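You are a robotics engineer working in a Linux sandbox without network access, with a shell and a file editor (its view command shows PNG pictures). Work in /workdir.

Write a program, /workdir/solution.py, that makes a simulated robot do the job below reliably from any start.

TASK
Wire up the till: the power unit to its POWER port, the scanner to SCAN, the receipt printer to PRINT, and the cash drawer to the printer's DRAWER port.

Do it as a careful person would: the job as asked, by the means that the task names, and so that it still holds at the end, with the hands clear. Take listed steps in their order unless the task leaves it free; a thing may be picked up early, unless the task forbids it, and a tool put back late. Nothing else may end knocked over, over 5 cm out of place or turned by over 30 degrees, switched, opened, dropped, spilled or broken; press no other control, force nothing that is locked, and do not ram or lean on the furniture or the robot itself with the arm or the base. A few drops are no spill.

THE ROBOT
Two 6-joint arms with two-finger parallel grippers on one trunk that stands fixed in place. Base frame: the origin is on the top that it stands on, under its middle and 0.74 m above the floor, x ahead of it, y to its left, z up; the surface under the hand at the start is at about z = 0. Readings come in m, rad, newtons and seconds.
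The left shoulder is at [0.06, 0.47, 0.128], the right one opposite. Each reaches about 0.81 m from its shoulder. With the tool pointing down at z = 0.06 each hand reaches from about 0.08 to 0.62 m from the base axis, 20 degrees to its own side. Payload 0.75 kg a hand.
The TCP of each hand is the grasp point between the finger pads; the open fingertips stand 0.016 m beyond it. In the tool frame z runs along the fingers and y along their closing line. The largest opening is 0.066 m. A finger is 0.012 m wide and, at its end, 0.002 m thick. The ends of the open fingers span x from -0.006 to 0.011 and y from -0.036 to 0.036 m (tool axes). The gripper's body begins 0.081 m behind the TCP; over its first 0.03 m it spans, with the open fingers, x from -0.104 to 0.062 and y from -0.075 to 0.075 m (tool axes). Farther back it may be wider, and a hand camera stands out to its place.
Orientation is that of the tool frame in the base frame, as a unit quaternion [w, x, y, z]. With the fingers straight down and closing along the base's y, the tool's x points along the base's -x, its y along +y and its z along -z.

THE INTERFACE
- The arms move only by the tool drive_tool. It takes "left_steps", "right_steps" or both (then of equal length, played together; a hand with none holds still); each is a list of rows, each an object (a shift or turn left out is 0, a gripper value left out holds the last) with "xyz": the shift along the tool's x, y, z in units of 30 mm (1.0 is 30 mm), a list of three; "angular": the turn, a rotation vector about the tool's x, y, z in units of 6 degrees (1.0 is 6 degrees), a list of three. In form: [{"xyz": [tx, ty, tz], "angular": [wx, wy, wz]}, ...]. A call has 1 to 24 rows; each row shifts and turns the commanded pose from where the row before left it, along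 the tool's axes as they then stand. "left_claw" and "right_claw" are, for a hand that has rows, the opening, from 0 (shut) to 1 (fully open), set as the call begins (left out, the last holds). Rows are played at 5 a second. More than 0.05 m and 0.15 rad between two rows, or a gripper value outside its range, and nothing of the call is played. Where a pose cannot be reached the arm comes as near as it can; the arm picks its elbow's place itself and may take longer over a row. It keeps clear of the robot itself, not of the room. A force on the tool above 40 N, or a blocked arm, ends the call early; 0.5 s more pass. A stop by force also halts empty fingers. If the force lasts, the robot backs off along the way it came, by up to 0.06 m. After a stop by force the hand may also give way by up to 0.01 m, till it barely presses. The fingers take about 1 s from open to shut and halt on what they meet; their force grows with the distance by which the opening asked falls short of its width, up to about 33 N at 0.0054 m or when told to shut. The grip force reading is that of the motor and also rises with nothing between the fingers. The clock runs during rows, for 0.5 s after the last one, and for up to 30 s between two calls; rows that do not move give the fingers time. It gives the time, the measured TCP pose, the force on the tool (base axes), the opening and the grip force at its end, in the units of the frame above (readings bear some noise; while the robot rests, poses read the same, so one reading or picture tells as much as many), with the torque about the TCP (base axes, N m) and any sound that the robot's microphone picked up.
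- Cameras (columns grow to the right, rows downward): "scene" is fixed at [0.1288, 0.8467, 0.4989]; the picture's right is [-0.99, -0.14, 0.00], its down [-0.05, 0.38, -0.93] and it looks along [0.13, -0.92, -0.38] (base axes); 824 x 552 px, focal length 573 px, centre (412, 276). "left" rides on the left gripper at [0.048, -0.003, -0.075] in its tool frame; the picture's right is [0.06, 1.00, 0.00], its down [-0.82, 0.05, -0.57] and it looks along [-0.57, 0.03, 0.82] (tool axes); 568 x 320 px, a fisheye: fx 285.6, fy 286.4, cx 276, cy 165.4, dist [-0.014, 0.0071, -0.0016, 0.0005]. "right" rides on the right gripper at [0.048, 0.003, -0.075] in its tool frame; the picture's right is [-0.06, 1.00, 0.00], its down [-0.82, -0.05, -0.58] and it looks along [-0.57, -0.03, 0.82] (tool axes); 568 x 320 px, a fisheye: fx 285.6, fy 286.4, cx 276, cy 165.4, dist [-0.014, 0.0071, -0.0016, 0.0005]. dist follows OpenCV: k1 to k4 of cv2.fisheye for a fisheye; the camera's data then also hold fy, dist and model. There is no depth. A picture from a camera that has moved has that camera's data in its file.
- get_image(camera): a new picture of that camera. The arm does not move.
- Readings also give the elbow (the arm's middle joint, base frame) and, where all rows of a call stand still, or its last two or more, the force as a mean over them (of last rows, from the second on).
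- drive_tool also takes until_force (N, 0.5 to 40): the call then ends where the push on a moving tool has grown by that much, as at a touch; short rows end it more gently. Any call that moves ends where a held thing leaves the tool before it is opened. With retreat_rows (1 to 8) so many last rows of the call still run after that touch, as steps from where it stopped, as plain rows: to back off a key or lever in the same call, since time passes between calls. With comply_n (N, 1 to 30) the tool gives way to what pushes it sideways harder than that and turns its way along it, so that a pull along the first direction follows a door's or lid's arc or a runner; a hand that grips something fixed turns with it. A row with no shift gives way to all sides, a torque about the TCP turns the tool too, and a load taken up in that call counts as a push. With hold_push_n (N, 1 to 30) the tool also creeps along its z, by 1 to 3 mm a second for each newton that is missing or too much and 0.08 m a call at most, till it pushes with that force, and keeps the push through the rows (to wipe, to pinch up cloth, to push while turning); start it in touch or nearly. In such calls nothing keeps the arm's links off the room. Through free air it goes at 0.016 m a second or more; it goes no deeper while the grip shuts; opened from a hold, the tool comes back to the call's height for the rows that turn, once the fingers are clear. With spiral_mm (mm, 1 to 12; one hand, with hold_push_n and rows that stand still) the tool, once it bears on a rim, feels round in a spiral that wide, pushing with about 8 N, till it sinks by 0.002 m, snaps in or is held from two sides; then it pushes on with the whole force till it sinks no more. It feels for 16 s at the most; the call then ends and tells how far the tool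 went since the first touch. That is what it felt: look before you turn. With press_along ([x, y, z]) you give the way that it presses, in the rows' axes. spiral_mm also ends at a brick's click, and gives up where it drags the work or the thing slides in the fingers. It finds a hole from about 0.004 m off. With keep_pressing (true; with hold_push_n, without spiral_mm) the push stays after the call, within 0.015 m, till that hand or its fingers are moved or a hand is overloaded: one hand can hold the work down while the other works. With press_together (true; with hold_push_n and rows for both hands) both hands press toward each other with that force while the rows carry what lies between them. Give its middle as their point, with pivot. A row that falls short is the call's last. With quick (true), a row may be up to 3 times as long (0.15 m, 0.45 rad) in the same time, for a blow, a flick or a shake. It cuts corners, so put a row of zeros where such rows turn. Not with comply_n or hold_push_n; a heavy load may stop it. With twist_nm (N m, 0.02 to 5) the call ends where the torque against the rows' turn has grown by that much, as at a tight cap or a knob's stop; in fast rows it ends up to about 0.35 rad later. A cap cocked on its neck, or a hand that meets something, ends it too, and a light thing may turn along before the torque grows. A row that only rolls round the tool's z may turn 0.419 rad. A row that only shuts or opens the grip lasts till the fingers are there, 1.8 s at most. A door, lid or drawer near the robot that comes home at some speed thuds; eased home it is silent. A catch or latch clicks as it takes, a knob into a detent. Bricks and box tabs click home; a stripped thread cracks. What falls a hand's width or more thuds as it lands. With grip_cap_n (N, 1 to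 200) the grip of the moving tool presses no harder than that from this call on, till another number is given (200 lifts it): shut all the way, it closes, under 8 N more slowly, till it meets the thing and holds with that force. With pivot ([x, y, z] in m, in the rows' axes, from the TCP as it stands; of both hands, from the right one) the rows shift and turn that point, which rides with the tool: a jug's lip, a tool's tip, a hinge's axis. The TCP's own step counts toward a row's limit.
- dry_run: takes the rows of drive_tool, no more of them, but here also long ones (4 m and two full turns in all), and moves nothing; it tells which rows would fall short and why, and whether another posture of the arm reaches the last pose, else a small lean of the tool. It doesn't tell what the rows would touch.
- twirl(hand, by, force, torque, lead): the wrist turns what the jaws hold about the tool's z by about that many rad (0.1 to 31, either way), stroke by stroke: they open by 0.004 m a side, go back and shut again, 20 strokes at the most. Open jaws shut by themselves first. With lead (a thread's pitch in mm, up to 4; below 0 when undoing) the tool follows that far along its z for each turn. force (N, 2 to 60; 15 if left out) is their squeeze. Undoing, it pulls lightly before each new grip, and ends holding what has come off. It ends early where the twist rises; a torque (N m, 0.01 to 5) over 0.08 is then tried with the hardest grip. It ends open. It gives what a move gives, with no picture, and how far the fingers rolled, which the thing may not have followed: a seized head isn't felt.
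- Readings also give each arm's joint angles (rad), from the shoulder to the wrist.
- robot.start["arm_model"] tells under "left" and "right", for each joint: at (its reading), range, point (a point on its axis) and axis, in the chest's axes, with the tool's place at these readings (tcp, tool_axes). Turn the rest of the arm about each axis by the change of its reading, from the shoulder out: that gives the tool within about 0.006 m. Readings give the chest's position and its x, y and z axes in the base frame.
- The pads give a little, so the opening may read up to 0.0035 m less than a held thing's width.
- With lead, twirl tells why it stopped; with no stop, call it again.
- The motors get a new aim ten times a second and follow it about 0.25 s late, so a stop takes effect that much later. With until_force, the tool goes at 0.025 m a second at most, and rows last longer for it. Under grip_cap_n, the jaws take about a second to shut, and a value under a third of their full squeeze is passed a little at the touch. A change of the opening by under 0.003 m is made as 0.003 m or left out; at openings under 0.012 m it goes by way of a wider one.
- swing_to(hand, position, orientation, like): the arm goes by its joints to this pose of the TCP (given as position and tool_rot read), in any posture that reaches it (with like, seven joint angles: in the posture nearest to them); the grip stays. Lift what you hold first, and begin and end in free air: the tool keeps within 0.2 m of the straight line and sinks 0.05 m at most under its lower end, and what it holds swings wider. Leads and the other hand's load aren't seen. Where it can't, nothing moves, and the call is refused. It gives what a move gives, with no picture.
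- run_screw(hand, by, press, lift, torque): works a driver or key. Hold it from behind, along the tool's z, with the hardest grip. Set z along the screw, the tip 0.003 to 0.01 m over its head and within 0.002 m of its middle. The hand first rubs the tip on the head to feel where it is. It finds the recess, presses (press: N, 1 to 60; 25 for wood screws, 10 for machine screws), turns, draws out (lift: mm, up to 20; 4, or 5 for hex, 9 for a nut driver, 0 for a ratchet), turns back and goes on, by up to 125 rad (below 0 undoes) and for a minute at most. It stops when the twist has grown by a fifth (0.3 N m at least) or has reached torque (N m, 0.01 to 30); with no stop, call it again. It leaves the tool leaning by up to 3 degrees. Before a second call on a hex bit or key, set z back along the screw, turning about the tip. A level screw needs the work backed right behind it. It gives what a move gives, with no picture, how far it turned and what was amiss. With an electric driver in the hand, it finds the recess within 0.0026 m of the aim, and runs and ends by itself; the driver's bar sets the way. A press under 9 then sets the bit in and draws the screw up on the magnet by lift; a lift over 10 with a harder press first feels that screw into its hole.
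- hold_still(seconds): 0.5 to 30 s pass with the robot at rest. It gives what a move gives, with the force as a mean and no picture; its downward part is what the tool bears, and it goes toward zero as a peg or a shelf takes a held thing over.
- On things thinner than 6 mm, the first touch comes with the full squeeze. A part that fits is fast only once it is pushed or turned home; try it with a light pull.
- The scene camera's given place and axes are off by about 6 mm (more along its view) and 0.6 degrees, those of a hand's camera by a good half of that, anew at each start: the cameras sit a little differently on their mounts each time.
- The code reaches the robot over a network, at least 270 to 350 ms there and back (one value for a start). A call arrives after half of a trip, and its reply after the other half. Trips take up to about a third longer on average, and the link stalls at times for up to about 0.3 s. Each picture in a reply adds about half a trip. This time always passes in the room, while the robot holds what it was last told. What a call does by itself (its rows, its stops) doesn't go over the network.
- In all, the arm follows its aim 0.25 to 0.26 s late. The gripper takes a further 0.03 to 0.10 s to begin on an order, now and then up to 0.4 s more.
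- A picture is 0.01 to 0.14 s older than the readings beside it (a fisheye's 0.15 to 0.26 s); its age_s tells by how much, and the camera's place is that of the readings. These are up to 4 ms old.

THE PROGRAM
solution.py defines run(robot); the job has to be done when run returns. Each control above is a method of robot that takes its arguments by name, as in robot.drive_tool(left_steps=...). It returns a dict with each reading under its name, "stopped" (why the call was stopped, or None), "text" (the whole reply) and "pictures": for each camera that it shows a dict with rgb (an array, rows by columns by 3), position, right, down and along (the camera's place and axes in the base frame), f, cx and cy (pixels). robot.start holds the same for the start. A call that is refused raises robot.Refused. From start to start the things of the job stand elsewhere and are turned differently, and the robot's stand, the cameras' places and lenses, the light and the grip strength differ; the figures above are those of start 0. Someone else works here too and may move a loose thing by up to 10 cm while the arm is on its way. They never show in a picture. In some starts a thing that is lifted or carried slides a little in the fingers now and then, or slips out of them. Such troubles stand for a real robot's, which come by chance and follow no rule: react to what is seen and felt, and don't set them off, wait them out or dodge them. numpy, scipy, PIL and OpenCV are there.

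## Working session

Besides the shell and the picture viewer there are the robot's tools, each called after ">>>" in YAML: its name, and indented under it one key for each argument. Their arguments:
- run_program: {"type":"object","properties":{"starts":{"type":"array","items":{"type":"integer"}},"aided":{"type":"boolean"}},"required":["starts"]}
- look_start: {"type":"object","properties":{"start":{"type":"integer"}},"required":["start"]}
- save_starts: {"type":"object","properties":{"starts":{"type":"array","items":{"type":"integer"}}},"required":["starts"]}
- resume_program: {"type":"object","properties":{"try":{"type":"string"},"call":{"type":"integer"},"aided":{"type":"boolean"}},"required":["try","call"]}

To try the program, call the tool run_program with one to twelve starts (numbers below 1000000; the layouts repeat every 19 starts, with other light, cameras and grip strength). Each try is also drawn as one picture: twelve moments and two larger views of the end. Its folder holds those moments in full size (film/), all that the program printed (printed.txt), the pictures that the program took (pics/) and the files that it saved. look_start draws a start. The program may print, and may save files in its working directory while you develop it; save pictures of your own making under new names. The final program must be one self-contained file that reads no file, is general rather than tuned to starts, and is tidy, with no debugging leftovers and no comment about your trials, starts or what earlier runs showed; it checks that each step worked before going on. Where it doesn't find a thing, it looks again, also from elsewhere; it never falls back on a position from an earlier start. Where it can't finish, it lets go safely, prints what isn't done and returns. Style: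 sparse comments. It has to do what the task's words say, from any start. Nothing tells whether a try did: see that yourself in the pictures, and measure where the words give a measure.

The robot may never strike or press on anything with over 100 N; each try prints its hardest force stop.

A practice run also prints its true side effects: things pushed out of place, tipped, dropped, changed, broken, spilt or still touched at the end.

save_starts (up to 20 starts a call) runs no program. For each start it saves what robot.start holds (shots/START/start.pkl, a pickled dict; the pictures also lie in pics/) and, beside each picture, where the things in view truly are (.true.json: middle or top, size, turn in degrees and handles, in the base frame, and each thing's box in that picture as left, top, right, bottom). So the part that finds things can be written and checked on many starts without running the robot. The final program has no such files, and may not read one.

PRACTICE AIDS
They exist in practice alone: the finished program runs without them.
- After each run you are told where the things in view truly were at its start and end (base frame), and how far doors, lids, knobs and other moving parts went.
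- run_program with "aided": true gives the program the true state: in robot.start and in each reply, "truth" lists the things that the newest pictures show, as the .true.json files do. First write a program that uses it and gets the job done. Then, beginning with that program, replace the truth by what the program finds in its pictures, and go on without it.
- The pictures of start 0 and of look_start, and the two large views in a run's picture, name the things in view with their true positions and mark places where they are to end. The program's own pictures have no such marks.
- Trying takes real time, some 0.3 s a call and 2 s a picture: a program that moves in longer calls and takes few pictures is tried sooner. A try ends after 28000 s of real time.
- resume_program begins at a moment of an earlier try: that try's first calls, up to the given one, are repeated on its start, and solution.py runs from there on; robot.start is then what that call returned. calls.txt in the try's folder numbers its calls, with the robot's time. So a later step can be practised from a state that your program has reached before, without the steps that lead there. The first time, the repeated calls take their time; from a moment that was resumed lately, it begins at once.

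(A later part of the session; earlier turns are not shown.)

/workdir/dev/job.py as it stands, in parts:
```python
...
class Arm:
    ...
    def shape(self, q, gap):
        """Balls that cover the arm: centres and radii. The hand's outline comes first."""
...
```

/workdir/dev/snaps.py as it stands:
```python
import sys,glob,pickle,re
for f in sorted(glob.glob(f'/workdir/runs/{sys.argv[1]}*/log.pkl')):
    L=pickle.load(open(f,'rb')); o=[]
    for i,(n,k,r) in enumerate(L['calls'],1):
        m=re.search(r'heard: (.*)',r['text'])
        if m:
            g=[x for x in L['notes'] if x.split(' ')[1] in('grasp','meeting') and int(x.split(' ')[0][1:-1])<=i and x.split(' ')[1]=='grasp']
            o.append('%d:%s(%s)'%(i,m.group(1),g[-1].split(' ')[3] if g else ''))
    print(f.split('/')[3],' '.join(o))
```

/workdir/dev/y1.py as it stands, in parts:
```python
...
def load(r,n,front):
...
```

```bash
cd /workdir && python3 dev/snaps.py 082; ls runs/082_start704 | head; grep -n -i -E "stop|force above|blocked" runs/082_start704/calls.txt | cut -c1-400 | head
```

```text
calls.txt
film
film.png
pics
printed.txt
solution.py
```

View /workdir/runs/082_start704/film.png

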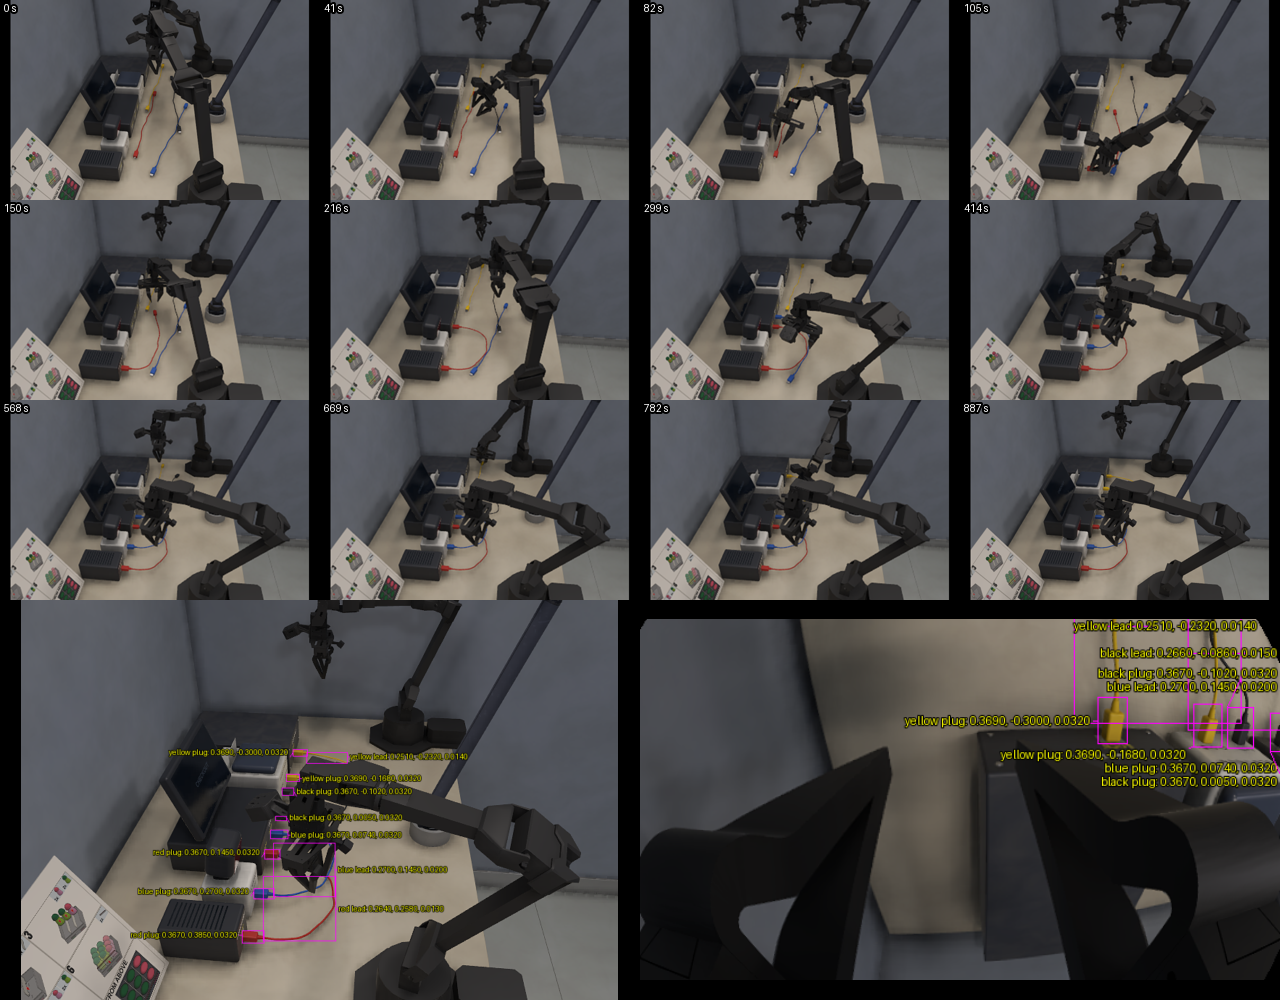

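```bash
cd /workdir && cat dev/snaps.py; cat runs/082_start704/printed.txt; head -c 1500 runs/082_start704/calls.txt; echo; awk '{print substr($0,1,200)}' runs/082_start704/calls.txt | sed -n 205,300p
```

```text
import sys,glob,pickle,re
for f in sorted(glob.glob(f'/workdir/runs/{sys.argv[1]}*/log.pkl')):
    L=pickle.load(open(f,'rb')); o=[]
    for i,(n,k,r) in enumerate(L['calls'],1):
        m=re.search(r'heard: (.*)',r['text'])
        if m:
            g=[x for x in L['notes'] if x.split(' ')[1] in('grasp','meeting') and int(x.split(' ')[0][1:-1])<=i and x.split(' ')[1]=='grasp']
            o.append('%d:%s(%s)'%(i,m.group(1),g[-1].split(' ')[3] if g else ''))
    print(f.split('/')[3],' '.join(o))
All four leads are plugged in.
1 2.9 s drive_tool
2 5.6 s drive_tool
3 5.9 s get_image
4 9.5 s drive_tool
5 9.9 s get_image
6 12.9 s drive_tool
7 13.2 s get_image
8 16.6 s drive_tool
9 17.0 s get_image
10 19.4 s drive_tool
11 19.8 s get_image
12 22.2 s drive_tool
13 22.6 s get_image
14 25.4 s drive_tool
15 25.8 s get_image
16 29.9 s drive_tool
17 33.8 s drive_tool
18 34.1 s get_image
19 37.8 s drive_tool
20 38.1 s get_image
21 41.2 s drive_tool
22 41.5 s get_image
23 44.4 s drive_tool
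24 44.7 s get_image
25 48.0 s drive_tool
26 48.3 s get_image
27 50.8 s drive_tool
28 51.2 s get_image
29 54.5 s drive_tool
30 54.8 s get_image
31 58.8 s drive_tool
32 59.1 s get_image
33 62.3 s drive_tool
34 62.6 s get_image
35 66.1 s drive_tool
36 66.5 s get_image
37 71.3 s drive_tool
38 71.7 s get_image
39 74.4 s drive_tool
40 75.8 s drive_tool
41 76.3 s get_image
42 79.2 s drive_tool
43 80.8 s drive_tool
44 82.3 s drive_tool
45 82.7 s get_image
46 84.7 s drive_tool
47 86.2 s drive_tool
48 87.8 s drive_tool
49 90.1 s drive_tool
50 91.7 s drive_tool
51 92.1 s get_image
52 93.8 s drive_tool
53 99.4 s drive_tool
54 100.7 s drive_tool
55 101.9 s drive_tool
56 102.3 s get_image
57 104.5 s drive_tool
58 104.8 s get_image
59 106.7 s drive_tool
60 107.1 s get_image
61 109.1 s drive_tool
62 110.6 s drive_tool
63 112.0 s drive_tool
64 113.4 s drive_tool
65 114.9 s drive_tool
66 118.0 s drive_tool
67 119.8 s drive_tool
68 121.4 s drive_tool
69 123.4 s drive_tool
70 124.7 s drive_tool
71 126.6 s drive_tool
72 128.0 s drive_tool
73 128.
205 336.8 s get_image
206 338.7 s drive_tool
207 340.2 s drive_tool
208 341.6 s drive_tool
209 343.1 s drive_tool
210 344.5 s drive_tool
211 347.6 s drive_tool
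212 349.0 s drive_tool
213 350.7 s drive_tool
214 352.5 s drive_tool
215 353.8 s drive_tool
216 355.2 s drive_tool
217 356.6 s drive_tool
218 357.0 s get_image
219 358.5 s drive_tool
220 360.9 s drive_tool
221 362.2 s drive_tool
222 363.5 s drive_tool
223 367.8 s drive_tool
224 369.2 s drive_tool
225 369.5 s get_image
226 371.5 s drive_tool
227 373.0 s drive_tool
228 374.4 s drive_tool
229 374.7 s get_image
230 377.3 s drive_tool
231 381.5 s drive_tool
232 383.3 s drive_tool
233 383.6 s get_image
234 386.3 s drive_tool
235 387.9 s drive_tool
236 389.5 s drive_tool
237 389.9 s get_image
238 393.3 s drive_tool
239 394.7 s drive_tool
240 396.7 s drive_tool
241 398.2 s drive_tool
242 399.8 s drive_tool
243 401.5 s drive_tool
244 403.2 s drive_tool
245 405.4 s drive_tool
246 406.6 s drive_tool
247 410.5 s drive_tool
248 414.3 s drive_tool
249 418.8 s drive_tool
250 420.7 s drive_tool
251 422.6 s drive_tool
252 423.8 s drive_tool
253 427.9 s drive_tool
254 429.3 s drive_tool
255 429.6 s get_image
256 431.7 s drive_tool
257 433.1 s drive_tool
258 434.6 s drive_tool
259 434.9 s get_image
260 436.9 s drive_tool
261 439.0 s drive_tool
262 440.4 s drive_tool
263 440.7 s get_image
264 443.6 s drive_tool
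265 448.8 s drive_tool
266 450.5 s drive_tool
267 450.9 s get_image
268 453.2 s drive_tool
269 454.5 s drive_tool
270 455.9 s drive_tool
271 456.3 s get_image
272 460.1 s drive_tool
273 461.4 s drive_tool
274 463.5 s drive_tool
275 464.9 s drive_tool
276 466.8 s drive_tool
277 468.2 s drive_tool
278 469.9 s drive_tool
279 471.9 s drive_tool
280 473.1 s drive_tool
281 476.4 s drive_tool
282 480.0 s drive_tool
283 483.4 s drive_tool
284 485.3 s drive_tool
285 487.1 s drive_tool
286 488.5 s drive_tool
287 493.0 s drive_tool
288 494.4 s drive_tool
289 494.8 s get_image
290 497.2 s drive_tool
291 501.7 s drive_tool
292 503.1 s drive_tool
293 503.5 s get_image
294 505.4 s drive_tool
295 506.9 s drive_tool
296 508.3 s drive_tool
297 508.6 s get_image
298 511.8 s drive_tool
299 513.1 s drive_tool
300 514.9 s drive_tool
```

```bash
cd /workdir && ls runs/082_start704/pics | tr '\n' ' ' | cut -c1-6000; echo; grep -c . runs/082_start704/calls.txt; grep -n -v -E "drive_tool$|get_image$" runs/082_start704/calls.txt | head -20; ls dev
```

```text
000_left.json 000_left.png 000_right.json 000_right.png 000_scene.json 000_scene.png 004_right.json 004_right.png 006_right.json 006_right.png 009_right.json 009_right.png 011_right.json 011_right.png 014_right.json 014_right.png 016_right.json 016_right.png 019_right.json 019_right.png 023_left.json 023_left.png 025_left.json 025_left.png 028_left.json 028_left.png 030_left.json 030_left.png 033_left.json 033_left.png 035_left.json 035_left.png 038_left.json 038_left.png 040_left.json 040_left.png 043_left.json 043_left.png 045_left.json 045_left.png 048_left.json 048_left.png 051_left.json 051_left.png 057_left.json 057_left.png 064_left.json 064_left.png 071_left.json 071_left.png 073_left.json 073_left.png 076_left.json 076_left.png 092_left.json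 092_left.png 097_left.json 097_left.png 102_left.json 102_left.png 106_left.json 106_left.png 112_left.json 112_left.png 119_left.json 119_left.png 125_left.json 125_left.png 127_left.json 127_left.png 129_left.json 129_left.png 145_left.json 145_left.png 150_left.json 150_left.png 154_left.json 154_left.png 159_left.json 159_left.png 164_left.json 164_left.png 169_left.json 169_left.png 176_left.json 176_left.png 182_left.json 182_left.png 184_left.json 184_left.png 186_left.json 186_left.png 201_left.json 201_left.png 205_left.json 205_left.png 209_left.json 209_left.png 215_left.json 215_left.png 224_left.json 224_left.png 231_left.json 231_left.png 236_left.json 236_left.png 239_left.json 239_left.png 241_left.json 241_left.png 255_left.json 255_left.png 262_right.json 262_right.png 267_right.json 267_right.png 271_right.json 271_right.png 275_right.json 275_right.png 295_right.json 295_right.png 299_right.json 299_right.png 304_right.json 304_right.png 308_right.json 308_right.png 312_right.json 312_right.png 332_right.json 332_right.png 336_right.json 336_right.png 340_right.json 340_right.png 346_right.json 346_right.png 352_right.json 352_right.png 358_right.json 358_right.png 360_right.json 360_right.png 362_right.json 362_right.png 375_right.json 375_right.png 380_right.json 380_right.png 383_right.json 383_right.png 385_right.json 385_right.png 389_right.json 389_right.png 395_right.json 395_right.png 401_right.json 401_right.png 403_right.json 403_right.png 405_right.json 405_right.png 418_right.json 418_right.png 423_right.json 423_right.png 427_right.json 427_right.png 431_right.json 431_right.png 436_right.json 436_right.png 443_right.json 443_right.png 448_right.json 448_right.png 450_right.json 450_right.png 452_right.json 452_right.png 467_right.json 467_right.png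 471_right.json 471_right.png 475_right.json 475_right.png 479_right.json 479_right.png 498_right.json 498_right.png 502_right.json 502_right.png 506_right.json 506_right.png 512_right.json 512_right.png 518_right.json 518_right.png 522_right.json 522_right.png 524_right.json 524_right.png 526_right.json 526_right.png 541_right.json 541_right.png 548_left.json 548_left.png 552_left.json 552_left.png 556_left.json 556_left.png 560_left.json 560_left.png 567_right.json 567_right.png 572_right.json 572_right.png 576_right.json 576_right.png 580_right.json 580_right.png 

529
177:177 299.1 s dry_run
182:182 305.9 s dry_run
183:183 306.2 s dry_run
184:184 306.6 s dry_run
185:185 307.0 s dry_run
197:197 323.4 s dry_run
__pycache__
aims.py
al.pkl
ba.pkl
ba.py
build.sh
c1.py
cal_189.pkl
cal_208.pkl
cal_k402.pkl
clean.py
cm.py
cmpf.py
cmpg.py
cmpv.py
cv.py
data.py
dbg1.py
dbg2.py
e1.py
e2.py
e3.py
e4.py
e5.py
e6.py
e7.py
e_now.py
e_roll.py
e_roll2.py
e_roll3.py
ed.py
em.pkl
em.py
ends.py
exp_head.py
face.py
final.py
final_v1.py
final_v2.py
final_v3.py
final_v4.py
final_v5.py
final_v6.py
final_v7.py
fm.py
fo.py
fv.py
glob_.py
gs.py
gs2.py
h1.py
hc1.py
hc2.py
hc3.py
hd.py
heldset.py
hf1.py
hf2.py
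hf3.py
hf4.py
holds.py
hook.py
hp.py
hs.py
hv.py
hz.py
job.py
job_031.py
job_y6.py
k1.py
k2.py
kin.py
log.py
lp.py
lz.py
mm.py
mont.py
mv.py
nt.sh
obs.pkl
ov.py
p7.py
p8.py
p9.py
pf.py
pl.py
plan.py
plug.py
ps.py
pulls.py
pv.py
rb.sh
replay.py
resume.py
rx.sh
sl.py
snaps.py
st.py
stem1.py
stub.py
stubr.py
stubr2.py
stubx.py
sv.py
t1.py
t10.py
t2.py
t3.py
t4.py
t5.py
t6.py
t7.py
t8.py
t9.py
t_g.py
t_pp.py
t_pp2.py
t_roll.py
t_roll2.py
t_s.py
top.py
tx.py
u1.py
u10.py
u2.py
u3.py
u4.py
u5.py
u6.py
u7.py
u8.pkl
u8.py
u9.py
v1.py
v2.py
v3.py
v4.py
v5.py
v6.py
v6b.py
vl.py
w1.py
w2.py
w3.py
w4.py
w5.py
w6.py
w7.py
w8.py
x1.py
x10.py
x10b.py
x1a.py
x2.py
x3.py
x4.py
x5.py
x6.py
x7.py
x8.py
x8b.py
x9.py
xb.sh
y1.py
y2.py
y3.py
y4.py
y5.py
y6.py
y7.py
y8.py
y9.py
z1.py
z2.py
```

```bash
cd /workdir && cat runs/082_start704/pics/255_left.json; echo; cat dev/replay.py | head -60; cat dev/log.py | head -60; cat dev/build.sh; cat dev/resume.py | head -60
```

```text
{"position": [0.2739, 0.2602, 0.1498], "right": [-0.1054, 0.9925, -0.0626], "down": [0.6655, 0.1171, 0.7371], "along": [0.7389, 0.0361, -0.6729], "f": 285.6, "cx": 276.0, "cy": 165.4, "fy": 286.4, "dist": [-0.014, 0.0071, -0.0016, 0.0005], "model": "fisheye", "age_s": 0.21}
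"""Replays a log against the current source as long as the calls agree in kind."""
import sys,pickle,numpy as np,time
np.set_printoptions(suppress=True,precision=1,linewidth=200)
class End(BaseException): pass
class Replay:
    class Refused(Exception): pass
    def __init__(s,run,upto=10**9):
        s.L=pickle.load(open(f'/workdir/runs/{run}/log.pkl','rb')); s.start=s.L['start']; s.i=0; s.upto=min(upto,len(s.L['calls']))
    def __getattr__(s,n):
        def g(**k):
            if s.i>=s.upto or s.L['calls'][s.i][0]!=n: raise End(f'{s.i} {n}')
            s.i+=1; return s.L['calls'][s.i-1][2]
        return g
def load(note=lambda *a:None):
    import glob
    src=''.join(open(f).read() for f in sorted(glob.glob('/workdir/src/?_*.py')))
    open('/workdir/dev/job.py','w').write(src)
    import job; job.note=note; return job
import pickle
class Log:
    """Wraps the robot and records everything."""
    def __init__(s,robot): s._r=robot; s.start=robot.start; s.Refused=robot.Refused; s.calls=[]; s.notes=[]; s.states={}
    def __getattr__(s,n):
        f=getattr(s._r,n)
        def g(**k):
            r=f(**k); c=dict(r)
            if 'pictures' in c: c['pictures']={a:dict(b) for a,b in c['pictures'].items()}
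            s.calls.append((n,k,c)); return r
        return g
    def save(s):
        st={k:v for k,v in s.start.items()}
        pickle.dump(dict(start=st,calls=s.calls,notes=s.notes,states=s.states),open('log.pkl','wb'))
cd /workdir; cat src/?_*.py > dev/job.py
python3 - <<Q
s=open('/workdir/dev/job.py').read(); compile(s,'job','exec')
open('/workdir/solution.py','w').write('LIMIT=${1:-4}\nSOURCE='+repr(s)+'\n'+open('/workdir/dev/stub.py').read())
Q
from data import *
import st
def resumed(robot,run,call):
    job,L=job_at(run,call); job.robot=robot
    for i,a,P,r in st.aims(L):
        if i>call: break
        arm=getattr(job,a.name); arm.aim=a.q.copy() if r['stopped'] else a.inverse(P[-1])
    for i,s in L['states'].items():
        if i<=call and s['white'] is not None: job.whites[getattr(job,s['arm'])]=s['white']
    return job
```

View /workdir/runs/082_start704/pics/255_left.png

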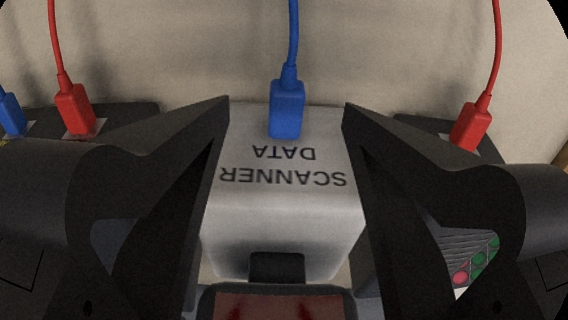

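```bash
cd /workdir && ls runs/082_start704/film; python3 - <<'E'
import json,numpy as np,glob,cv2
c=json.load(open('runs/082_start704/pics/000_scene.json'))
d=np.array([0.23,0.42,0.24])-c['position']
u=c['cx']+c['f']*(d@c['right'])/(d@c['along']); v=c['cy']+c['f']*(d@c['down'])/(d@c['along'])
print(u,v)
fs=sorted(glob.glob('runs/082_start704/film/*')); im=cv2.imread([f for f in fs if f.endswith('png')][11]); print(im.shape)
s=im.shape[1]/824
cv2.circle(im,(int(u*s),int(v*s)),6,(0,255,0),2); cv2.imwrite('/tmp/park704.png',im)
E
```

```text
00_0s.png
01_41s.png
02_82s.png
03_105s.png
04_150s.png
05_216s.png
06_299s.png
07_414s.png
08_568s.png
09_669s.png
10_782s.png
11_887s.png
402.82195758166137 380.23287340938157
(400, 640, 3)
```

View /tmp/park704.png

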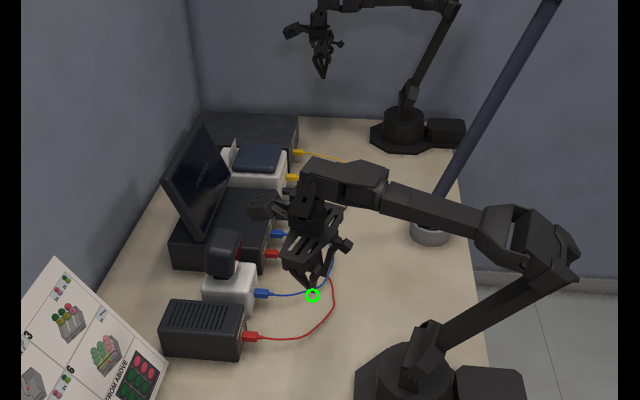

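>>> run_program:
  starts: [712,713,714,715,716,717,718,719,720,721,722,725]
  aided: false

```text
start 712: the program ran to its end; ended at 1016 s after 590 calls; force stops 0; side effects: none; picture: runs/083_start712/film.png
truly, at the start (base frame, m): red lead middle [0.244, 0.197, 0.003]; red plug middle [0.206, 0.418, 0.008], turned 10.0 degrees; red plug middle [0.282, -0.024, 0.008], turned -170.0 degrees; yellow lead middle [0.235, -0.209, 0.003]; yellow plug middle [0.187, 0.011, 0.008], turned 18.0 degrees; yellow plug middle [0.258, -0.434, 0.008], turned -178.0 degrees; blue lead middle [0.242, 0.012, 0.003]; blue plug middle [0.218, 0.235, 0.008], turned 5.0 degrees; blue plug middle [0.267, -0.211, 0.008], turned -173.0 degrees; black lead middle [0.241, -0.117, 0.003]; black plug middle [0.21, 0.105, 0.008], turned 8.0 degrees; black plug middle [0.273, -0.338, 0.008], turned -170.0 degrees
truly, at the end (base frame, m): red lead middle [0.215, 0.256, 0.014]; red plug middle [0.317, 0.385, 0.032], turned -90.0 degrees; red plug middle [0.317, 0.145, 0.032], turned -90.0 degrees; yellow lead middle [0.2, -0.238, 0.015]; yellow plug middle [0.319, -0.168, 0.032], turned -91.0 degrees; yellow plug middle [0.319, -0.3, 0.032], turned -90.0 degrees; blue lead middle [0.206, 0.165, 0.015]; blue plug middle [0.316, 0.27, 0.032], turned -89.0 degrees; blue plug middle [0.316, 0.074, 0.032], turned -86.0 degrees; black lead middle [0.202, -0.063, 0.014]; black plug middle [0.317, 0.004, 0.032], turned -89.0 degrees; black plug middle [0.317, -0.102, 0.032], turned -89.0 degrees; front fence middle [0.288, 0.594, 0.029], turned 0.0 degrees; lane divider middle [0.318, 0.642, 0.038], turned -90.0 degrees; price ticket middle [0.213, 0.66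, 0.03], turned -90.0 degrees; price ticket middle [0.163, 0.66, 0.03], turned -90.0 degrees
Setback: the fingers did not get down
Setback: the fingers do not hold the plug squarely
Setback: the fingers do not hold the plug squarely
All four leads are plugged in.

start 713: the program ran to its end; ended at 693 s after 377 calls; force stops 0; side effects: none; picture: runs/083_start713/film.png
truly, at the start (base frame, m): red lead middle [0.323, 0.064, 0.003]; red plug middle [0.306, 0.288, 0.008], turned 4.0 degrees; red plug middle [0.34, -0.159, 0.008], turned -176.0 degrees; yellow lead middle [0.267, -0.075, 0.003]; yellow plug middle [0.289, 0.15, 0.008], turned -5.0 degrees; yellow plug middle [0.247, -0.3, 0.008], turned 175.0 degrees; blue lead middle [0.191, 0.011, 0.003]; blue plug middle [0.147, 0.23, 0.008], turned 11.0 degrees; blue plug middle [0.236, -0.209, 0.008], turned -169.0 degrees; black lead middle [0.109, -0.02, 0.003]; black plug middle [0.049, 0.196, 0.008], turned 15.0 degrees; black plug middle [0.168, -0.236, 0.008], turned -165.0 degrees
truly, at the end (base frame, m): red lead middle [0.263, 0.26, 0.014]; red plug middle [0.367, 0.385, 0.032], turned -90.0 degrees; red plug middle [0.367, 0.145, 0.032], turned -90.0 degrees; yellow lead middle [0.251, -0.243, 0.015]; yellow plug middle [0.369, -0.168, 0.032], turned -90.0 degrees; yellow plug middle [0.369, -0.3, 0.032], turned -90.0 degrees; blue lead middle [0.255, 0.17, 0.016]; blue plug middle [0.367, 0.27, 0.032], turned -89.0 degrees; blue plug middle [0.367, 0.075, 0.033], turned -90.0 degrees; black lead middle [0.251, -0.054, 0.015]; black plug middle [0.367, 0.005, 0.032], turned -90.0 degrees; black plug middle [0.367, -0.102, 0.032], turned -89.0 degrees
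All four leads are plugged in.

start 714: the program ran to its end; ended at 764 s after 411 calls; force stops 0; side effects: none; picture: runs/083_start714/film.png
truly, at the start (base frame, m): red lead middle [0.33, 0.162, 0.003]; red plug middle [0.341, 0.386, 0.008], turned -3.0 degrees; red plug middle [0.32, -0.062, 0.008], turned 177.0 degrees; yellow lead middle [0.284, -0.113, 0.003]; yellow plug middle [0.288, 0.109, 0.008], turned 7.0 degrees; yellow plug middle [0.289, -0.333, 0.008], turned -166.0 degrees; blue lead middle [0.224, 0.098, 0.003]; blue plug middle [0.288, 0.312, 0.008], turned -16.0 degrees; blue plug middle [0.161, -0.117, 0.008], turned 163.0 degrees; black lead middle [0.271, 0.01, 0.005]; black plug middle [0.216, 0.227, 0.008], turned 20.0 degrees; black plug middle [0.302, -0.212, 0.008], turned -177.0 degrees
truly, at the end (base frame, m): red lead middle [0.263, 0.26, 0.014]; red plug middle [0.367, 0.385, 0.032], turned -90.0 degrees; red plug middle [0.367, 0.145, 0.032], turned -90.0 degrees; yellow lead middle [0.251, -0.242, 0.014]; yellow plug middle [0.369, -0.168, 0.033], turned -90.0 degrees; yellow plug middle [0.369, -0.3, 0.032], turned -90.0 degrees; blue lead middle [0.262, 0.146, 0.015]; blue plug middle [0.366, 0.269, 0.032], turned -86.0 degrees; blue plug middle [0.367, 0.075, 0.032], turned -89.0 degrees; black lead middle [0.257, -0.073, 0.014]; black plug middle [0.367, 0.005, 0.032], turned -90.0 degrees; black plug middle [0.367, -0.102, 0.032], turned -89.0 degrees
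All four leads are plugged in.

start 715: the program ran to its end; ended at 767 s after 438 calls; force stops 0; side effects: none; picture: runs/083_start715/film.png
truly, at the start (base frame, m): red lead middle [0.339, 0.041, 0.003]; red plug middle [0.323, 0.265, 0.008], turned 4.0 degrees; red plug middle [0.354, -0.183, 0.008], turned -178.0 degrees; yellow lead middle [0.336, -0.217, 0.003]; yellow plug middle [0.327, 0.009, 0.008], turned 0.0 degrees; yellow plug middle [0.352, -0.443, 0.008], turned -177.0 degrees; blue lead middle [0.238, 0.119, 0.003]; blue plug middle [0.249, 0.343, 0.008], turned -3.0 degrees; blue plug middle [0.229, -0.105, 0.008], turned 177.0 degrees; black lead middle [0.172, -0.076, 0.003]; black plug middle [0.164, 0.148, 0.008], turned 2.0 degrees; black plug middle [0.179, -0.3, 0.008], turned -178.0 degrees
truly, at the end (base frame, m): red lead middle [0.263, 0.258, 0.014]; red plug middle [0.367, 0.385, 0.032], turned -90.0 degrees; red plug middle [0.367, 0.145, 0.032], turned -90.0 degrees; yellow lead middle [0.252, -0.234, 0.014]; yellow plug middle [0.369, -0.168, 0.032], turned -90.0 degrees; yellow plug middle [0.369, -0.3, 0.032], turned -90.0 degrees; blue lead middle [0.255, 0.171, 0.015]; blue plug middle [0.367, 0.27, 0.032], turned -90.0 degrees; blue plug middle [0.367, 0.075, 0.032], turned -90.0 degrees; black lead middle [0.267, -0.088, 0.016]; black plug middle [0.367, 0.005, 0.032], turned -90.0 degrees; black plug middle [0.367, -0.102, 0.032], turned -89.0 degrees
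Setback: the fingers do not hold the plug squarely
All four leads are plugged in.

start 716: the program ran to its end; ended at 657 s after 385 calls; force stops 0; side effects: none; picture: runs/083_start716/film.png
truly, at the start (base frame, m): red lead middle [0.326, 0.162, 0.004]; red plug middle [0.35, 0.386, 0.008], turned -8.0 degrees; red plug middle [0.3, -0.061, 0.011], turned 171.0 degrees; yellow lead middle [0.264, -0.127, 0.004]; yellow plug middle [0.304, 0.095, 0.008], turned -15.0 degrees; yellow plug middle [0.252, -0.352, 0.008], turned -179.0 degrees; blue lead middle [0.283, 0.094, 0.003]; blue plug middle [0.257, 0.316, 0.008], turned 7.0 degrees; blue plug middle [0.313, -0.128, 0.008], turned -174.0 degrees; black lead middle [0.269, -0.159, 0.004]; black plug middle [0.245, 0.064, 0.008], turned 6.0 degrees; black plug middle [0.301, -0.38, 0.008], turned -173.0 degrees
truly, at the end (base frame, m): red lead middle [0.266, 0.252, 0.014]; red plug middle [0.367, 0.385, 0.032], turned -90.0 degrees; red plug middle [0.367, 0.145, 0.032], turned -89.0 degrees; yellow lead middle [0.25, -0.237, 0.015]; yellow plug middle [0.369, -0.168, 0.033], turned -90.0 degrees; yellow plug middle [0.369, -0.3, 0.032], turned -90.0 degrees; blue lead middle [0.255, 0.168, 0.013]; blue plug middle [0.367, 0.27, 0.032], turned -89.0 degrees; blue plug middle [0.367, 0.075, 0.032], turned -90.0 degrees; black lead middle [0.251, -0.054, 0.015]; black plug middle [0.367, 0.005, 0.032], turned -90.0 degrees; black plug middle [0.367, -0.102, 0.033], turned -90.0 degrees; fittings block middle [0.338, 0.642, 0.01], turned -90.0 degrees
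Setback: the fingers do not hold the plug squarely
All four leads are plugged in.

start 717: the program ran to its end; ended at 702 s after 394 calls; force stops 0; side effects: none; picture: runs/083_start717/film.png
truly, at the start (base frame, m): red lead middle [0.314, 0.228, 0.003]; red plug middle [0.313, 0.452, 0.008], turned -1.0 degrees; red plug middle [0.308, 0.003, 0.008], turned 173.0 degrees; yellow lead middle [0.247, -0.18, 0.003]; yellow plug middle [0.251, 0.046, 0.008], turned -1.0 degrees; yellow plug middle [0.243, -0.406, 0.008], turned 179.0 degrees; blue lead middle [0.305, 0.102, 0.003]; blue plug middle [0.265, 0.323, 0.008], turned 10.0 degrees; blue plug middle [0.348, -0.118, 0.008], turned -169.0 degrees; black lead middle [0.119, -0.025, 0.003]; black plug middle [0.145, 0.197, 0.008], turned -7.0 degrees; black plug middle [0.092, -0.248, 0.008], turned 173.0 degrees
truly, at the end (base frame, m): red lead middle [0.264, 0.259, 0.013]; red plug middle [0.367, 0.385, 0.032], turned -90.0 degrees; red plug middle [0.367, 0.145, 0.032], turned -90.0 degrees; yellow lead middle [0.251, -0.233, 0.015]; yellow plug middle [0.369, -0.168, 0.033], turned -90.0 degrees; yellow plug middle [0.369, -0.3, 0.032], turned -90.0 degrees; blue lead middle [0.255, 0.17, 0.015]; blue plug middle [0.367, 0.27, 0.032], turned -90.0 degrees; blue plug middle [0.367, 0.075, 0.033], turned -89.0 degrees; black lead middle [0.266, -0.086, 0.016]; black plug middle [0.367, 0.005, 0.032], turned -91.0 degrees; black plug middle [0.367, -0.102, 0.032], turned -90.0 degrees; fittings block middle [0.338, 0.642, 0.01], turned -90.0 degrees
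All four leads are plugged in.

start 718: the program ran to its end; ended at 687 s after 373 calls; force stops 0; side effects: none; picture: runs/083_start718/film.png
truly, at the start (base frame, m): red lead middle [0.329, 0.056, 0.003]; red plug middle [0.308, 0.279, 0.008], turned 5.0 degrees; red plug middle [0.349, -0.167, 0.008], turned -175.0 degrees; yellow lead middle [0.291, -0.181, 0.003]; yellow plug middle [0.26, 0.043, 0.008], turned 9.0 degrees; yellow plug middle [0.322, -0.405, 0.008], turned -172.0 degrees; blue lead middle [0.249, 0.041, 0.003]; blue plug middle [0.27, 0.263, 0.008], turned -5.0 degrees; blue plug middle [0.232, -0.183, 0.008], turned 175.0 degrees; black lead middle [0.292, -0.069, 0.003]; black plug middle [0.241, 0.148, 0.008], turned 21.0 degrees; black plug middle [0.324, -0.291, 0.008], turned -172.0 degrees
truly, at the end (base frame, m): red lead middle [0.263, 0.259, 0.015]; red plug middle [0.367, 0.385, 0.032], turned -90.0 degrees; red plug middle [0.367, 0.145, 0.032], turned -90.0 degrees; yellow lead middle [0.251, -0.243, 0.015]; yellow plug middle [0.369, -0.168, 0.033], turned -90.0 degrees; yellow plug middle [0.369, -0.3, 0.032], turned -90.0 degrees; blue lead middle [0.259, 0.158, 0.015]; blue plug middle [0.367, 0.27, 0.032], turned -90.0 degrees; blue plug middle [0.367, 0.075, 0.032], turned -89.0 degrees; black lead middle [0.251, -0.055, 0.015]; black plug middle [0.366, 0.004, 0.032], turned -88.0 degrees; black plug middle [0.367, -0.102, 0.032], turned -90.0 degrees
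All four leads are plugged in.

start 719: the program ran to its end; ended at 589 s after 342 calls; force stops 0; side effects: none; picture: runs/083_start719/film.png
truly, at the start (base frame, m): red lead middle [0.315, 0.228, 0.003]; red plug middle [0.277, 0.449, 0.008], turned 10.0 degrees; red plug middle [0.353, 0.007, 0.008], turned -170.0 degrees; yellow lead middle [0.271, -0.097, 0.003]; yellow plug middle [0.286, 0.128, 0.008], turned -4.0 degrees; yellow plug middle [0.256, -0.323, 0.008], turned 176.0 degrees; blue lead middle [0.256, 0.001, 0.003]; blue plug middle [0.276, 0.224, 0.008], turned -5.0 degrees; blue plug middle [0.238, -0.222, 0.008], turned 175.0 degrees; black lead middle [0.152, -0.057, 0.003]; black plug middle [0.136, 0.166, 0.008], turned 4.0 degrees; black plug middle [0.167, -0.281, 0.008], turned -176.0 degrees
truly, at the end (base frame, m): red lead middle [0.263, 0.259, 0.014]; red plug middle [0.366, 0.385, 0.032], turned -90.0 degrees; red plug middle [0.367, 0.145, 0.032], turned -90.0 degrees; yellow lead middle [0.251, -0.243, 0.015]; yellow plug middle [0.369, -0.168, 0.032], turned -90.0 degrees; yellow plug middle [0.369, -0.3, 0.032], turned -90.0 degrees; blue lead middle [0.255, 0.17, 0.016]; blue plug middle [0.367, 0.27, 0.032], turned -90.0 degrees; blue plug middle [0.367, 0.075, 0.032], turned -90.0 degrees; black lead middle [0.251, -0.054, 0.015]; black plug middle [0.367, 0.005, 0.032], turned -90.0 degrees; black plug middle [0.367, -0.102, 0.032], turned -90.0 degrees
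All four leads are plugged in.

start 720: the program ran to its end; ended at 792 s after 430 calls; force stops 0; side effects: none; picture: runs/083_start720/film.png
truly, at the start (base frame, m): red lead middle [0.32, 0.128, 0.003]; red plug middle [0.31, 0.352, 0.008], turned 3.0 degrees; red plug middle [0.33, -0.096, 0.008], turned -177.0 degrees; yellow lead middle [0.311, -0.261, 0.003]; yellow plug middle [0.264, -0.04, 0.008], turned 12.0 degrees; yellow plug middle [0.357, -0.482, 0.008], turned -168.0 degrees; blue lead middle [0.194, 0.093, 0.003]; blue plug middle [0.166, 0.315, 0.008], turned 7.0 degrees; blue plug middle [0.223, -0.129, 0.008], turned -173.0 degrees; black lead middle [0.191, -0.075, 0.003]; black plug middle [0.163, 0.147, 0.008], turned 7.0 degrees; black plug middle [0.22, -0.297, 0.008], turned -173.0 degrees
truly, at the end (base frame, m): red lead middle [0.262, 0.26, 0.014]; red plug middle [0.366, 0.385, 0.032], turned -89.0 degrees; red plug middle [0.367, 0.145, 0.032], turned -90.0 degrees; yellow lead middle [0.251, -0.238, 0.015]; yellow plug middle [0.369, -0.168, 0.032], turned -90.0 degrees; yellow plug middle [0.369, -0.3, 0.032], turned -90.0 degrees; blue lead middle [0.255, 0.171, 0.015]; blue plug middle [0.367, 0.27, 0.032], turned -90.0 degrees; blue plug middle [0.367, 0.075, 0.032], turned -90.0 degrees; black lead middle [0.251, -0.05, 0.015]; black plug middle [0.367, 0.005, 0.032], turned -91.0 degrees; black plug middle [0.366, -0.102, 0.033], turned -90.0 degrees; front fence middle [0.338, 0.594, 0.029], turned 0.0 degrees; lane divider middle [0.368, 0.642, 0.038], turned -90.0 degrees; fittings block middle [0.338, 0.642, 0.01], turned -90.0 degrees
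All four leads are plugged in.

start 721: the program ran to its end; ended at 779 s after 411 calls; force stops 0; side effects: none; picture: runs/083_start721/film.png
truly, at the start (base frame, m): red lead middle [0.307, 0.089, 0.004]; red plug middle [0.287, 0.311, 0.008], turned -6.0 degrees; red plug middle [0.354, -0.129, 0.008], turned -176.0 degrees; yellow lead middle [0.361, -0.259, 0.003]; yellow plug middle [0.358, -0.033, 0.008], turned 1.0 degrees; yellow plug middle [0.364, -0.485, 0.008], turned -179.0 degrees; blue lead middle [0.324, 0.097, 0.003]; blue plug middle [0.347, 0.317, 0.008], turned 0.0 degrees; blue plug middle [0.31, -0.124, 0.008], turned -171.0 degrees; black lead middle [0.321, -0.13, 0.004]; black plug middle [0.346, 0.093, 0.008], turned -6.0 degrees; black plug middle [0.294, -0.353, 0.008], turned 172.0 degrees
truly, at the end (base frame, m): red lead middle [0.263, 0.256, 0.015]; red plug middle [0.367, 0.385, 0.032], turned -90.0 degrees; red plug middle [0.367, 0.145, 0.032], turned -90.0 degrees; yellow lead middle [0.252, -0.23, 0.014]; yellow plug middle [0.369, -0.168, 0.033], turned -90.0 degrees; yellow plug middle [0.369, -0.3, 0.032], turned -90.0 degrees; blue lead middle [0.256, 0.162, 0.016]; blue plug middle [0.367, 0.27, 0.032], turned -89.0 degrees; blue plug middle [0.366, 0.075, 0.033], turned -89.0 degrees; black lead middle [0.264, -0.082, 0.015]; black plug middle [0.367, 0.006, 0.032], turned -91.0 degrees; black plug middle [0.367, -0.102, 0.032], turned -89.0 degrees; front fence middle [0.338, 0.594, 0.029], turned 0.0 degrees; price ticket middle [0.213, 0.66, 0.03], turned -90.0 degrees; price ticket middle [0.263, 0.66, 0.03], turned -90.0 degrees; lane divider middle [0.368, 0.642, 0.038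], turned -90.0 degrees
Setback: the fingers did not get down
All four leads are plugged in.

start 722: the program ran to its end; ended at 733 s after 421 calls; force stops 0; side effects: none; picture: runs/083_start722/film.png
truly, at the start (base frame, m): red lead middle [0.338, 0.09, 0.003]; red plug middle [0.338, 0.315, 0.008], turned 0.0 degrees; red plug middle [0.332, -0.134, 0.008], turned 176.0 degrees; yellow lead middle [0.334, -0.257, 0.003]; yellow plug middle [0.35, -0.033, 0.008], turned 3.0 degrees; yellow plug middle [0.308, -0.481, 0.008], turned 175.0 degrees; blue lead middle [0.259, -0.041, 0.003]; blue plug middle [0.225, 0.18, 0.008], turned 9.0 degrees; blue plug middle [0.295, -0.262, 0.008], turned -171.0 degrees; black lead middle [0.178, -0.15, 0.003]; black plug middle [0.15, 0.072, 0.008], turned 7.0 degrees; black plug middle [0.205, -0.372, 0.008], turned -173.0 degrees
truly, at the end (base frame, m): red lead middle [0.263, 0.261, 0.014]; red plug middle [0.367, 0.385, 0.032], turned -90.0 degrees; red plug middle [0.367, 0.145, 0.032], turned -91.0 degrees; yellow lead middle [0.251, -0.234, 0.014]; yellow plug middle [0.369, -0.168, 0.032], turned -90.0 degrees; yellow plug middle [0.369, -0.3, 0.032], turned -90.0 degrees; blue lead middle [0.255, 0.17, 0.015]; blue plug middle [0.367, 0.27, 0.032], turned -90.0 degrees; blue plug middle [0.367, 0.075, 0.033], turned -90.0 degrees; black lead middle [0.266, -0.088, 0.015]; black plug middle [0.367, 0.005, 0.032], turned -90.0 degrees; black plug middle [0.367, -0.103, 0.032], turned -89.0 degrees
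Setback: the fingers do not hold the plug squarely
All four leads are plugged in.

start 725: the program ran to its end; ended at 1128 s after 676 calls; force stops 0; side effects: none; picture: runs/083_start725/film.png
truly, at the start (base frame, m): red lead middle [0.236, 0.061, 0.003]; red plug middle [0.255, 0.284, 0.008], turned -5.0 degrees; red plug middle [0.216, -0.163, 0.008], turned 175.0 degrees; yellow lead middle [0.154, -0.087, 0.003]; yellow plug middle [0.163, 0.139, 0.008], turned -2.0 degrees; yellow plug middle [0.145, -0.312, 0.008], turned 178.0 degrees; blue lead middle [0.111, 0.109, 0.003]; blue plug middle [0.153, 0.329, 0.008], turned -12.0 degrees; blue plug middle [0.082, -0.112, 0.008], turned 174.0 degrees; black lead middle [0.043, -0.118, 0.003]; black plug middle [0.075, 0.104, 0.008], turned -8.0 degrees; black plug middle [0.012, -0.34, 0.008], turned 172.0 degrees
truly, at the end (base frame, m): red lead middle [0.163, 0.26, 0.014]; red plug middle [0.267, 0.385, 0.032], turned -90.0 degrees; red plug middle [0.267, 0.145, 0.032], turned -90.0 degrees; yellow lead middle [0.15, -0.237, 0.015]; yellow plug middle [0.269, -0.168, 0.032], turned -90.0 degrees; yellow plug middle [0.269, -0.3, 0.032], turned -90.0 degrees; blue lead middle [0.155, 0.169, 0.014]; blue plug middle [0.267, 0.27, 0.032], turned -90.0 degrees; blue plug middle [0.267, 0.075, 0.032], turned -88.0 degrees; black lead middle [0.159, -0.093, 0.019]; black plug middle [0.265, 0.004, 0.033], turned -86.0 degrees; black plug middle [0.267, -0.102, 0.032], turned -89.0 degrees; front fence middle [0.238, 0.594, 0.029], turned 0.0 degrees; lane divider middle [0.268, 0.642, 0.038], turned -90.0 degrees; fittings block middle [0.238, 0.642, 0.01], turned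 -90.0 degrees; price ticket middle [0.163, 0.66, 0.03], turned -90.0 degrees
Setback: the fingers do not hold the plug squarely
Setback: the fingers did not get down
Setback: a pose was out of reach
Setback: the fingers do not hold the plug squarely
Setback: the fingers hold another lead with the plug
Setback: something holds the hand back
All four leads are plugged in.
```

View /workdir/runs/083_start725/film.png

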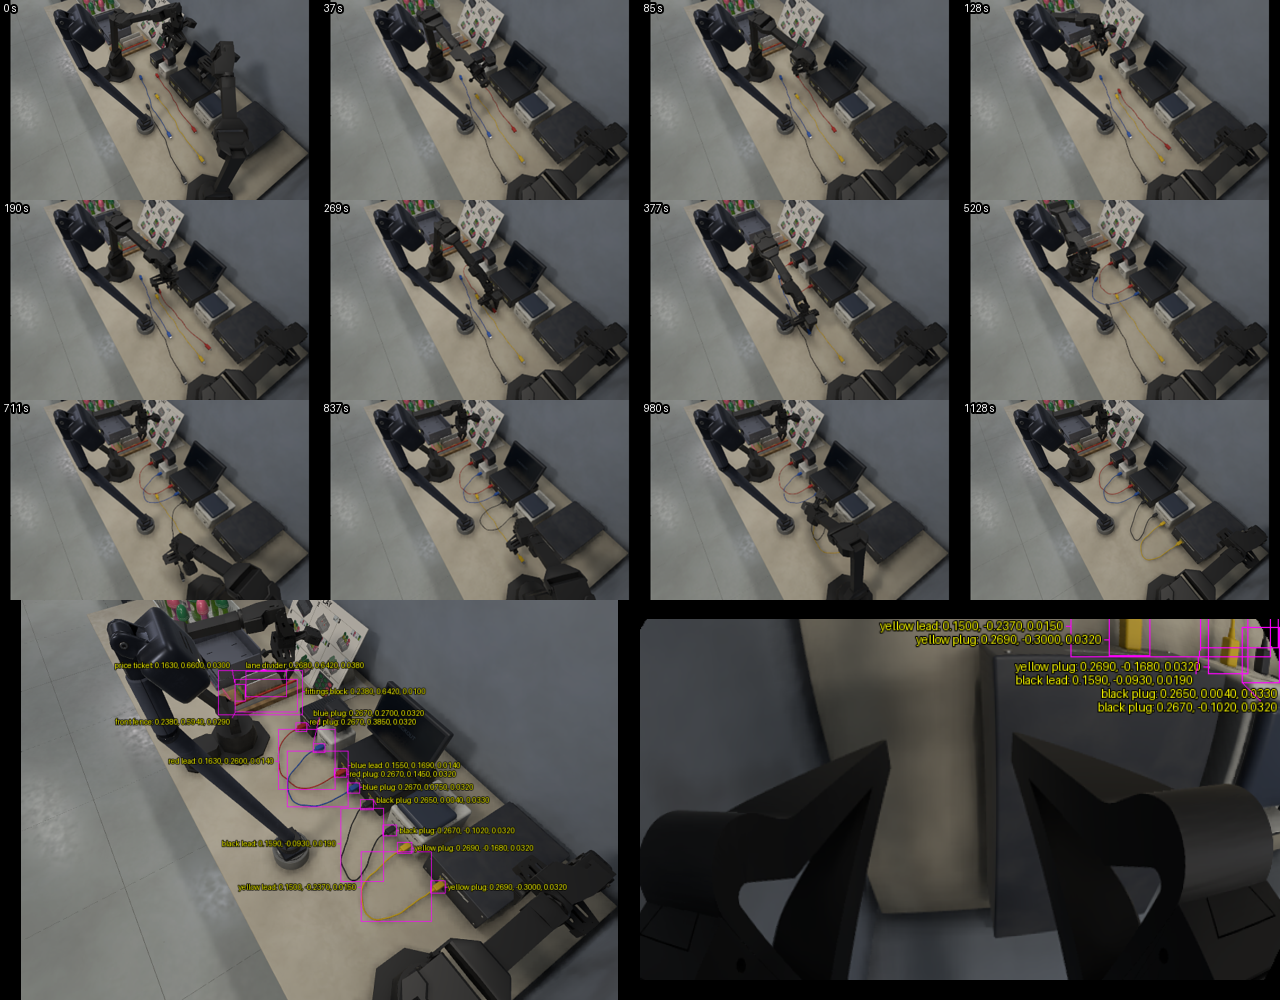

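```bash
cd /workdir && ls runs | grep -E '^08[01]'; ls -t dev | head -12; for d in runs/081*; do echo $d; tail -c 2500 $d/solution.py; cat $d/printed.txt | tail -30; done; tail -3 runs/083_start725/calls.txt; ls runs/083_start725/pics | tail -20
```

```text
080_start554
081_start554
final_v7.py
__pycache__
job.py
z2.py
z1.py
snaps.py
p9.py
p8.py
p7.py
cmpg.py
hp.py
pf.py
runs/081_start554
 N=[0]
class Abort(BaseException): pass
def note(*a):
    s=f'[{len(R.calls)}] '+' '.join(('%.4g'%x if isinstance(x,float) else str(x)) for x in a); R.notes.append(s)
    if a[0]=='TROUBLE':
        print(s[:90]); N[0]+=1
        if N[0]>=LIMIT: raise Abort()
_G={'note':note}
exec(compile(SOURCE,'job','exec'),_G)
import hook; hook.attach(_G,lambda:R)
def run(robot):
    global R; R=Log(robot); t=time.process_time(); t0=time.time(); N[0]=0
    try: _G['run'](R)
    except Abort: print('aborted')
    finally:
        R.save(); open('notes.txt','w').write('\n'.join(R.notes)+'\n'); print('cpu',round(time.process_time()-t),'real',round(time.time()-t0))
RESUME=('079_start554',613); PORTLIST=[('PRINT','black'),('PRINTER','black'),('OUT','red'),('POWER','red')]
def pull(job,G,arm,colour,port,tip):
    aim,q,first=arm.aim,arm.q,tip(); axes,rates=job.port(port)[:3,:3],arm.rates(arm.q)
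    lever=(job.port(port)@first-arm.tool())[:3,3]
    load=rates.T@np.r_[axes[:,0],np.cross(lever,axes[:,0])]/G['STIFFNESS']
    for f in (0,3,6,9,12,15,18,21,24,27):
        try: job.play(arm,[(arm.aim+aim-f*load)/2,aim-f*load],rest=2)
        except G['Trouble'] as t: print('  ',f,str(t)[:70]); break
        d=(tip()[0,3]-first[0,3])*1000
        t=[l for l in R.calls[-1][2]['text'].split('\n') if 'heard' in l]
        print('  ',f,'moved %.1f'%d,arm.force,t)
        if d<-9: break
def experiment(job,G):
    for port,colour in PORTLIST:
        job.seated.pop(port,None)
        plug=job.seat(port,colour)@G['shift'](-0.001,-0.001*(port=='PRINT'))
        arm=job.regrip(colour,port,plug); print(port,arm.name,arm.gap)
        tip=job.tracker(arm,colour,port); pull(job,G,arm,colour,port,tip)
        job.snapped=False
        try:
            job.withdraw(arm,tip); job.insert(arm,colour,port)
        except G['Trouble'] as t: print(t); job.recover()
        print(' snapped again',job.snapped); job.seated[port]=colour
# resumed experiment on a logged run
def run(robot):
    global R
    import resume,data,pickle
    name,call=RESUME
    R=Log(robot); N[0]=0
    old=resume.resumed(robot,name,call); job=_G['Job'](data.Fake(data.states(name)['start'])); job.robot=R
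    job.row,job.seated=old.row,dict(old.seated)
    for a,b in zip(job.arms,old.arms):
        a.__dict__.update(b.__dict__); a.held=None
        if b in old.whites: job.whites[a]=old.whites[b]
    try: experiment(job,_G)
    except Abort: print('aborted')
    finally: R.save(); open('notes.txt','w').write('\n'.join(R.notes)+'\n')
   0 moved -0.0 [-2.3 -0.8  2.6] []
   3 moved 0.1 [ 2.8 -1.7  0.2] []
   6 moved 0.1 [5.5 0.6 0.3] []
   9 moved 0.2 [8.9 0.1 0.8] []
   12 moved 0.2 [11.3 -3.1 -0.5] []
   15 moved -2.7 [12.1 -4.6  1. ] []
   18 moved -38.3 [0.  0.5 1.6] ['heard: pop']
 snapped again True
OUT left 0.0159
   0 moved -0.0 [-5.8  0.3  1. ] []
   3 moved -0.0 [-1.2  0.1 -0.6] []
   6 moved 0.1 [ 3.6 -0.9 -0.9] []
   9 moved -0.1 [4.1 0.  1.7] []
   12 moved 0.0 [6.9 0.8 1.8] []
   15 moved -0.0 [12.2 -1.8  0.1] []
   18 moved -0.1 [ 2.5  1.7 11.4] []
   21 moved -0.2 [7.3 1.2 9.2] []
   24 moved -0.4 [15.7 -1.6  3.3] []
   27 moved -1.3 [17.   2.2  6.2] []
a pose was out of reach
 snapped again False
POWER left 0.0159
   0 moved -0.1 [-1.4 -0.6  3.9] []
   3 moved 0.0 [2.  1.6 3.8] []
   6 moved 0.0 [4.9 1.3 4.6] []
   9 moved -0.0 [9.4 0.3 3.9] []
   12 moved -0.4 [11.2  0.3  4. ] []
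   15 moved -2.1 [11.9  2.4  7.3] []
   18 moved -35.5 [ 0.  -0.6  1.1] ['heard: pop']
 snapped again True
674 1124.4 s drive_tool
675 1124.8 s get_image
676 1127.3 s drive_tool
695_right.json
695_right.png
707_right.json
707_right.png
714_left.json
714_left.png
716_left.json
716_left.png
718_left.json
718_left.png
720_left.json
720_left.png
725_right.json
725_right.png
727_right.json
727_right.png
729_right.json
729_right.png
731_right.json
731_right.png
```

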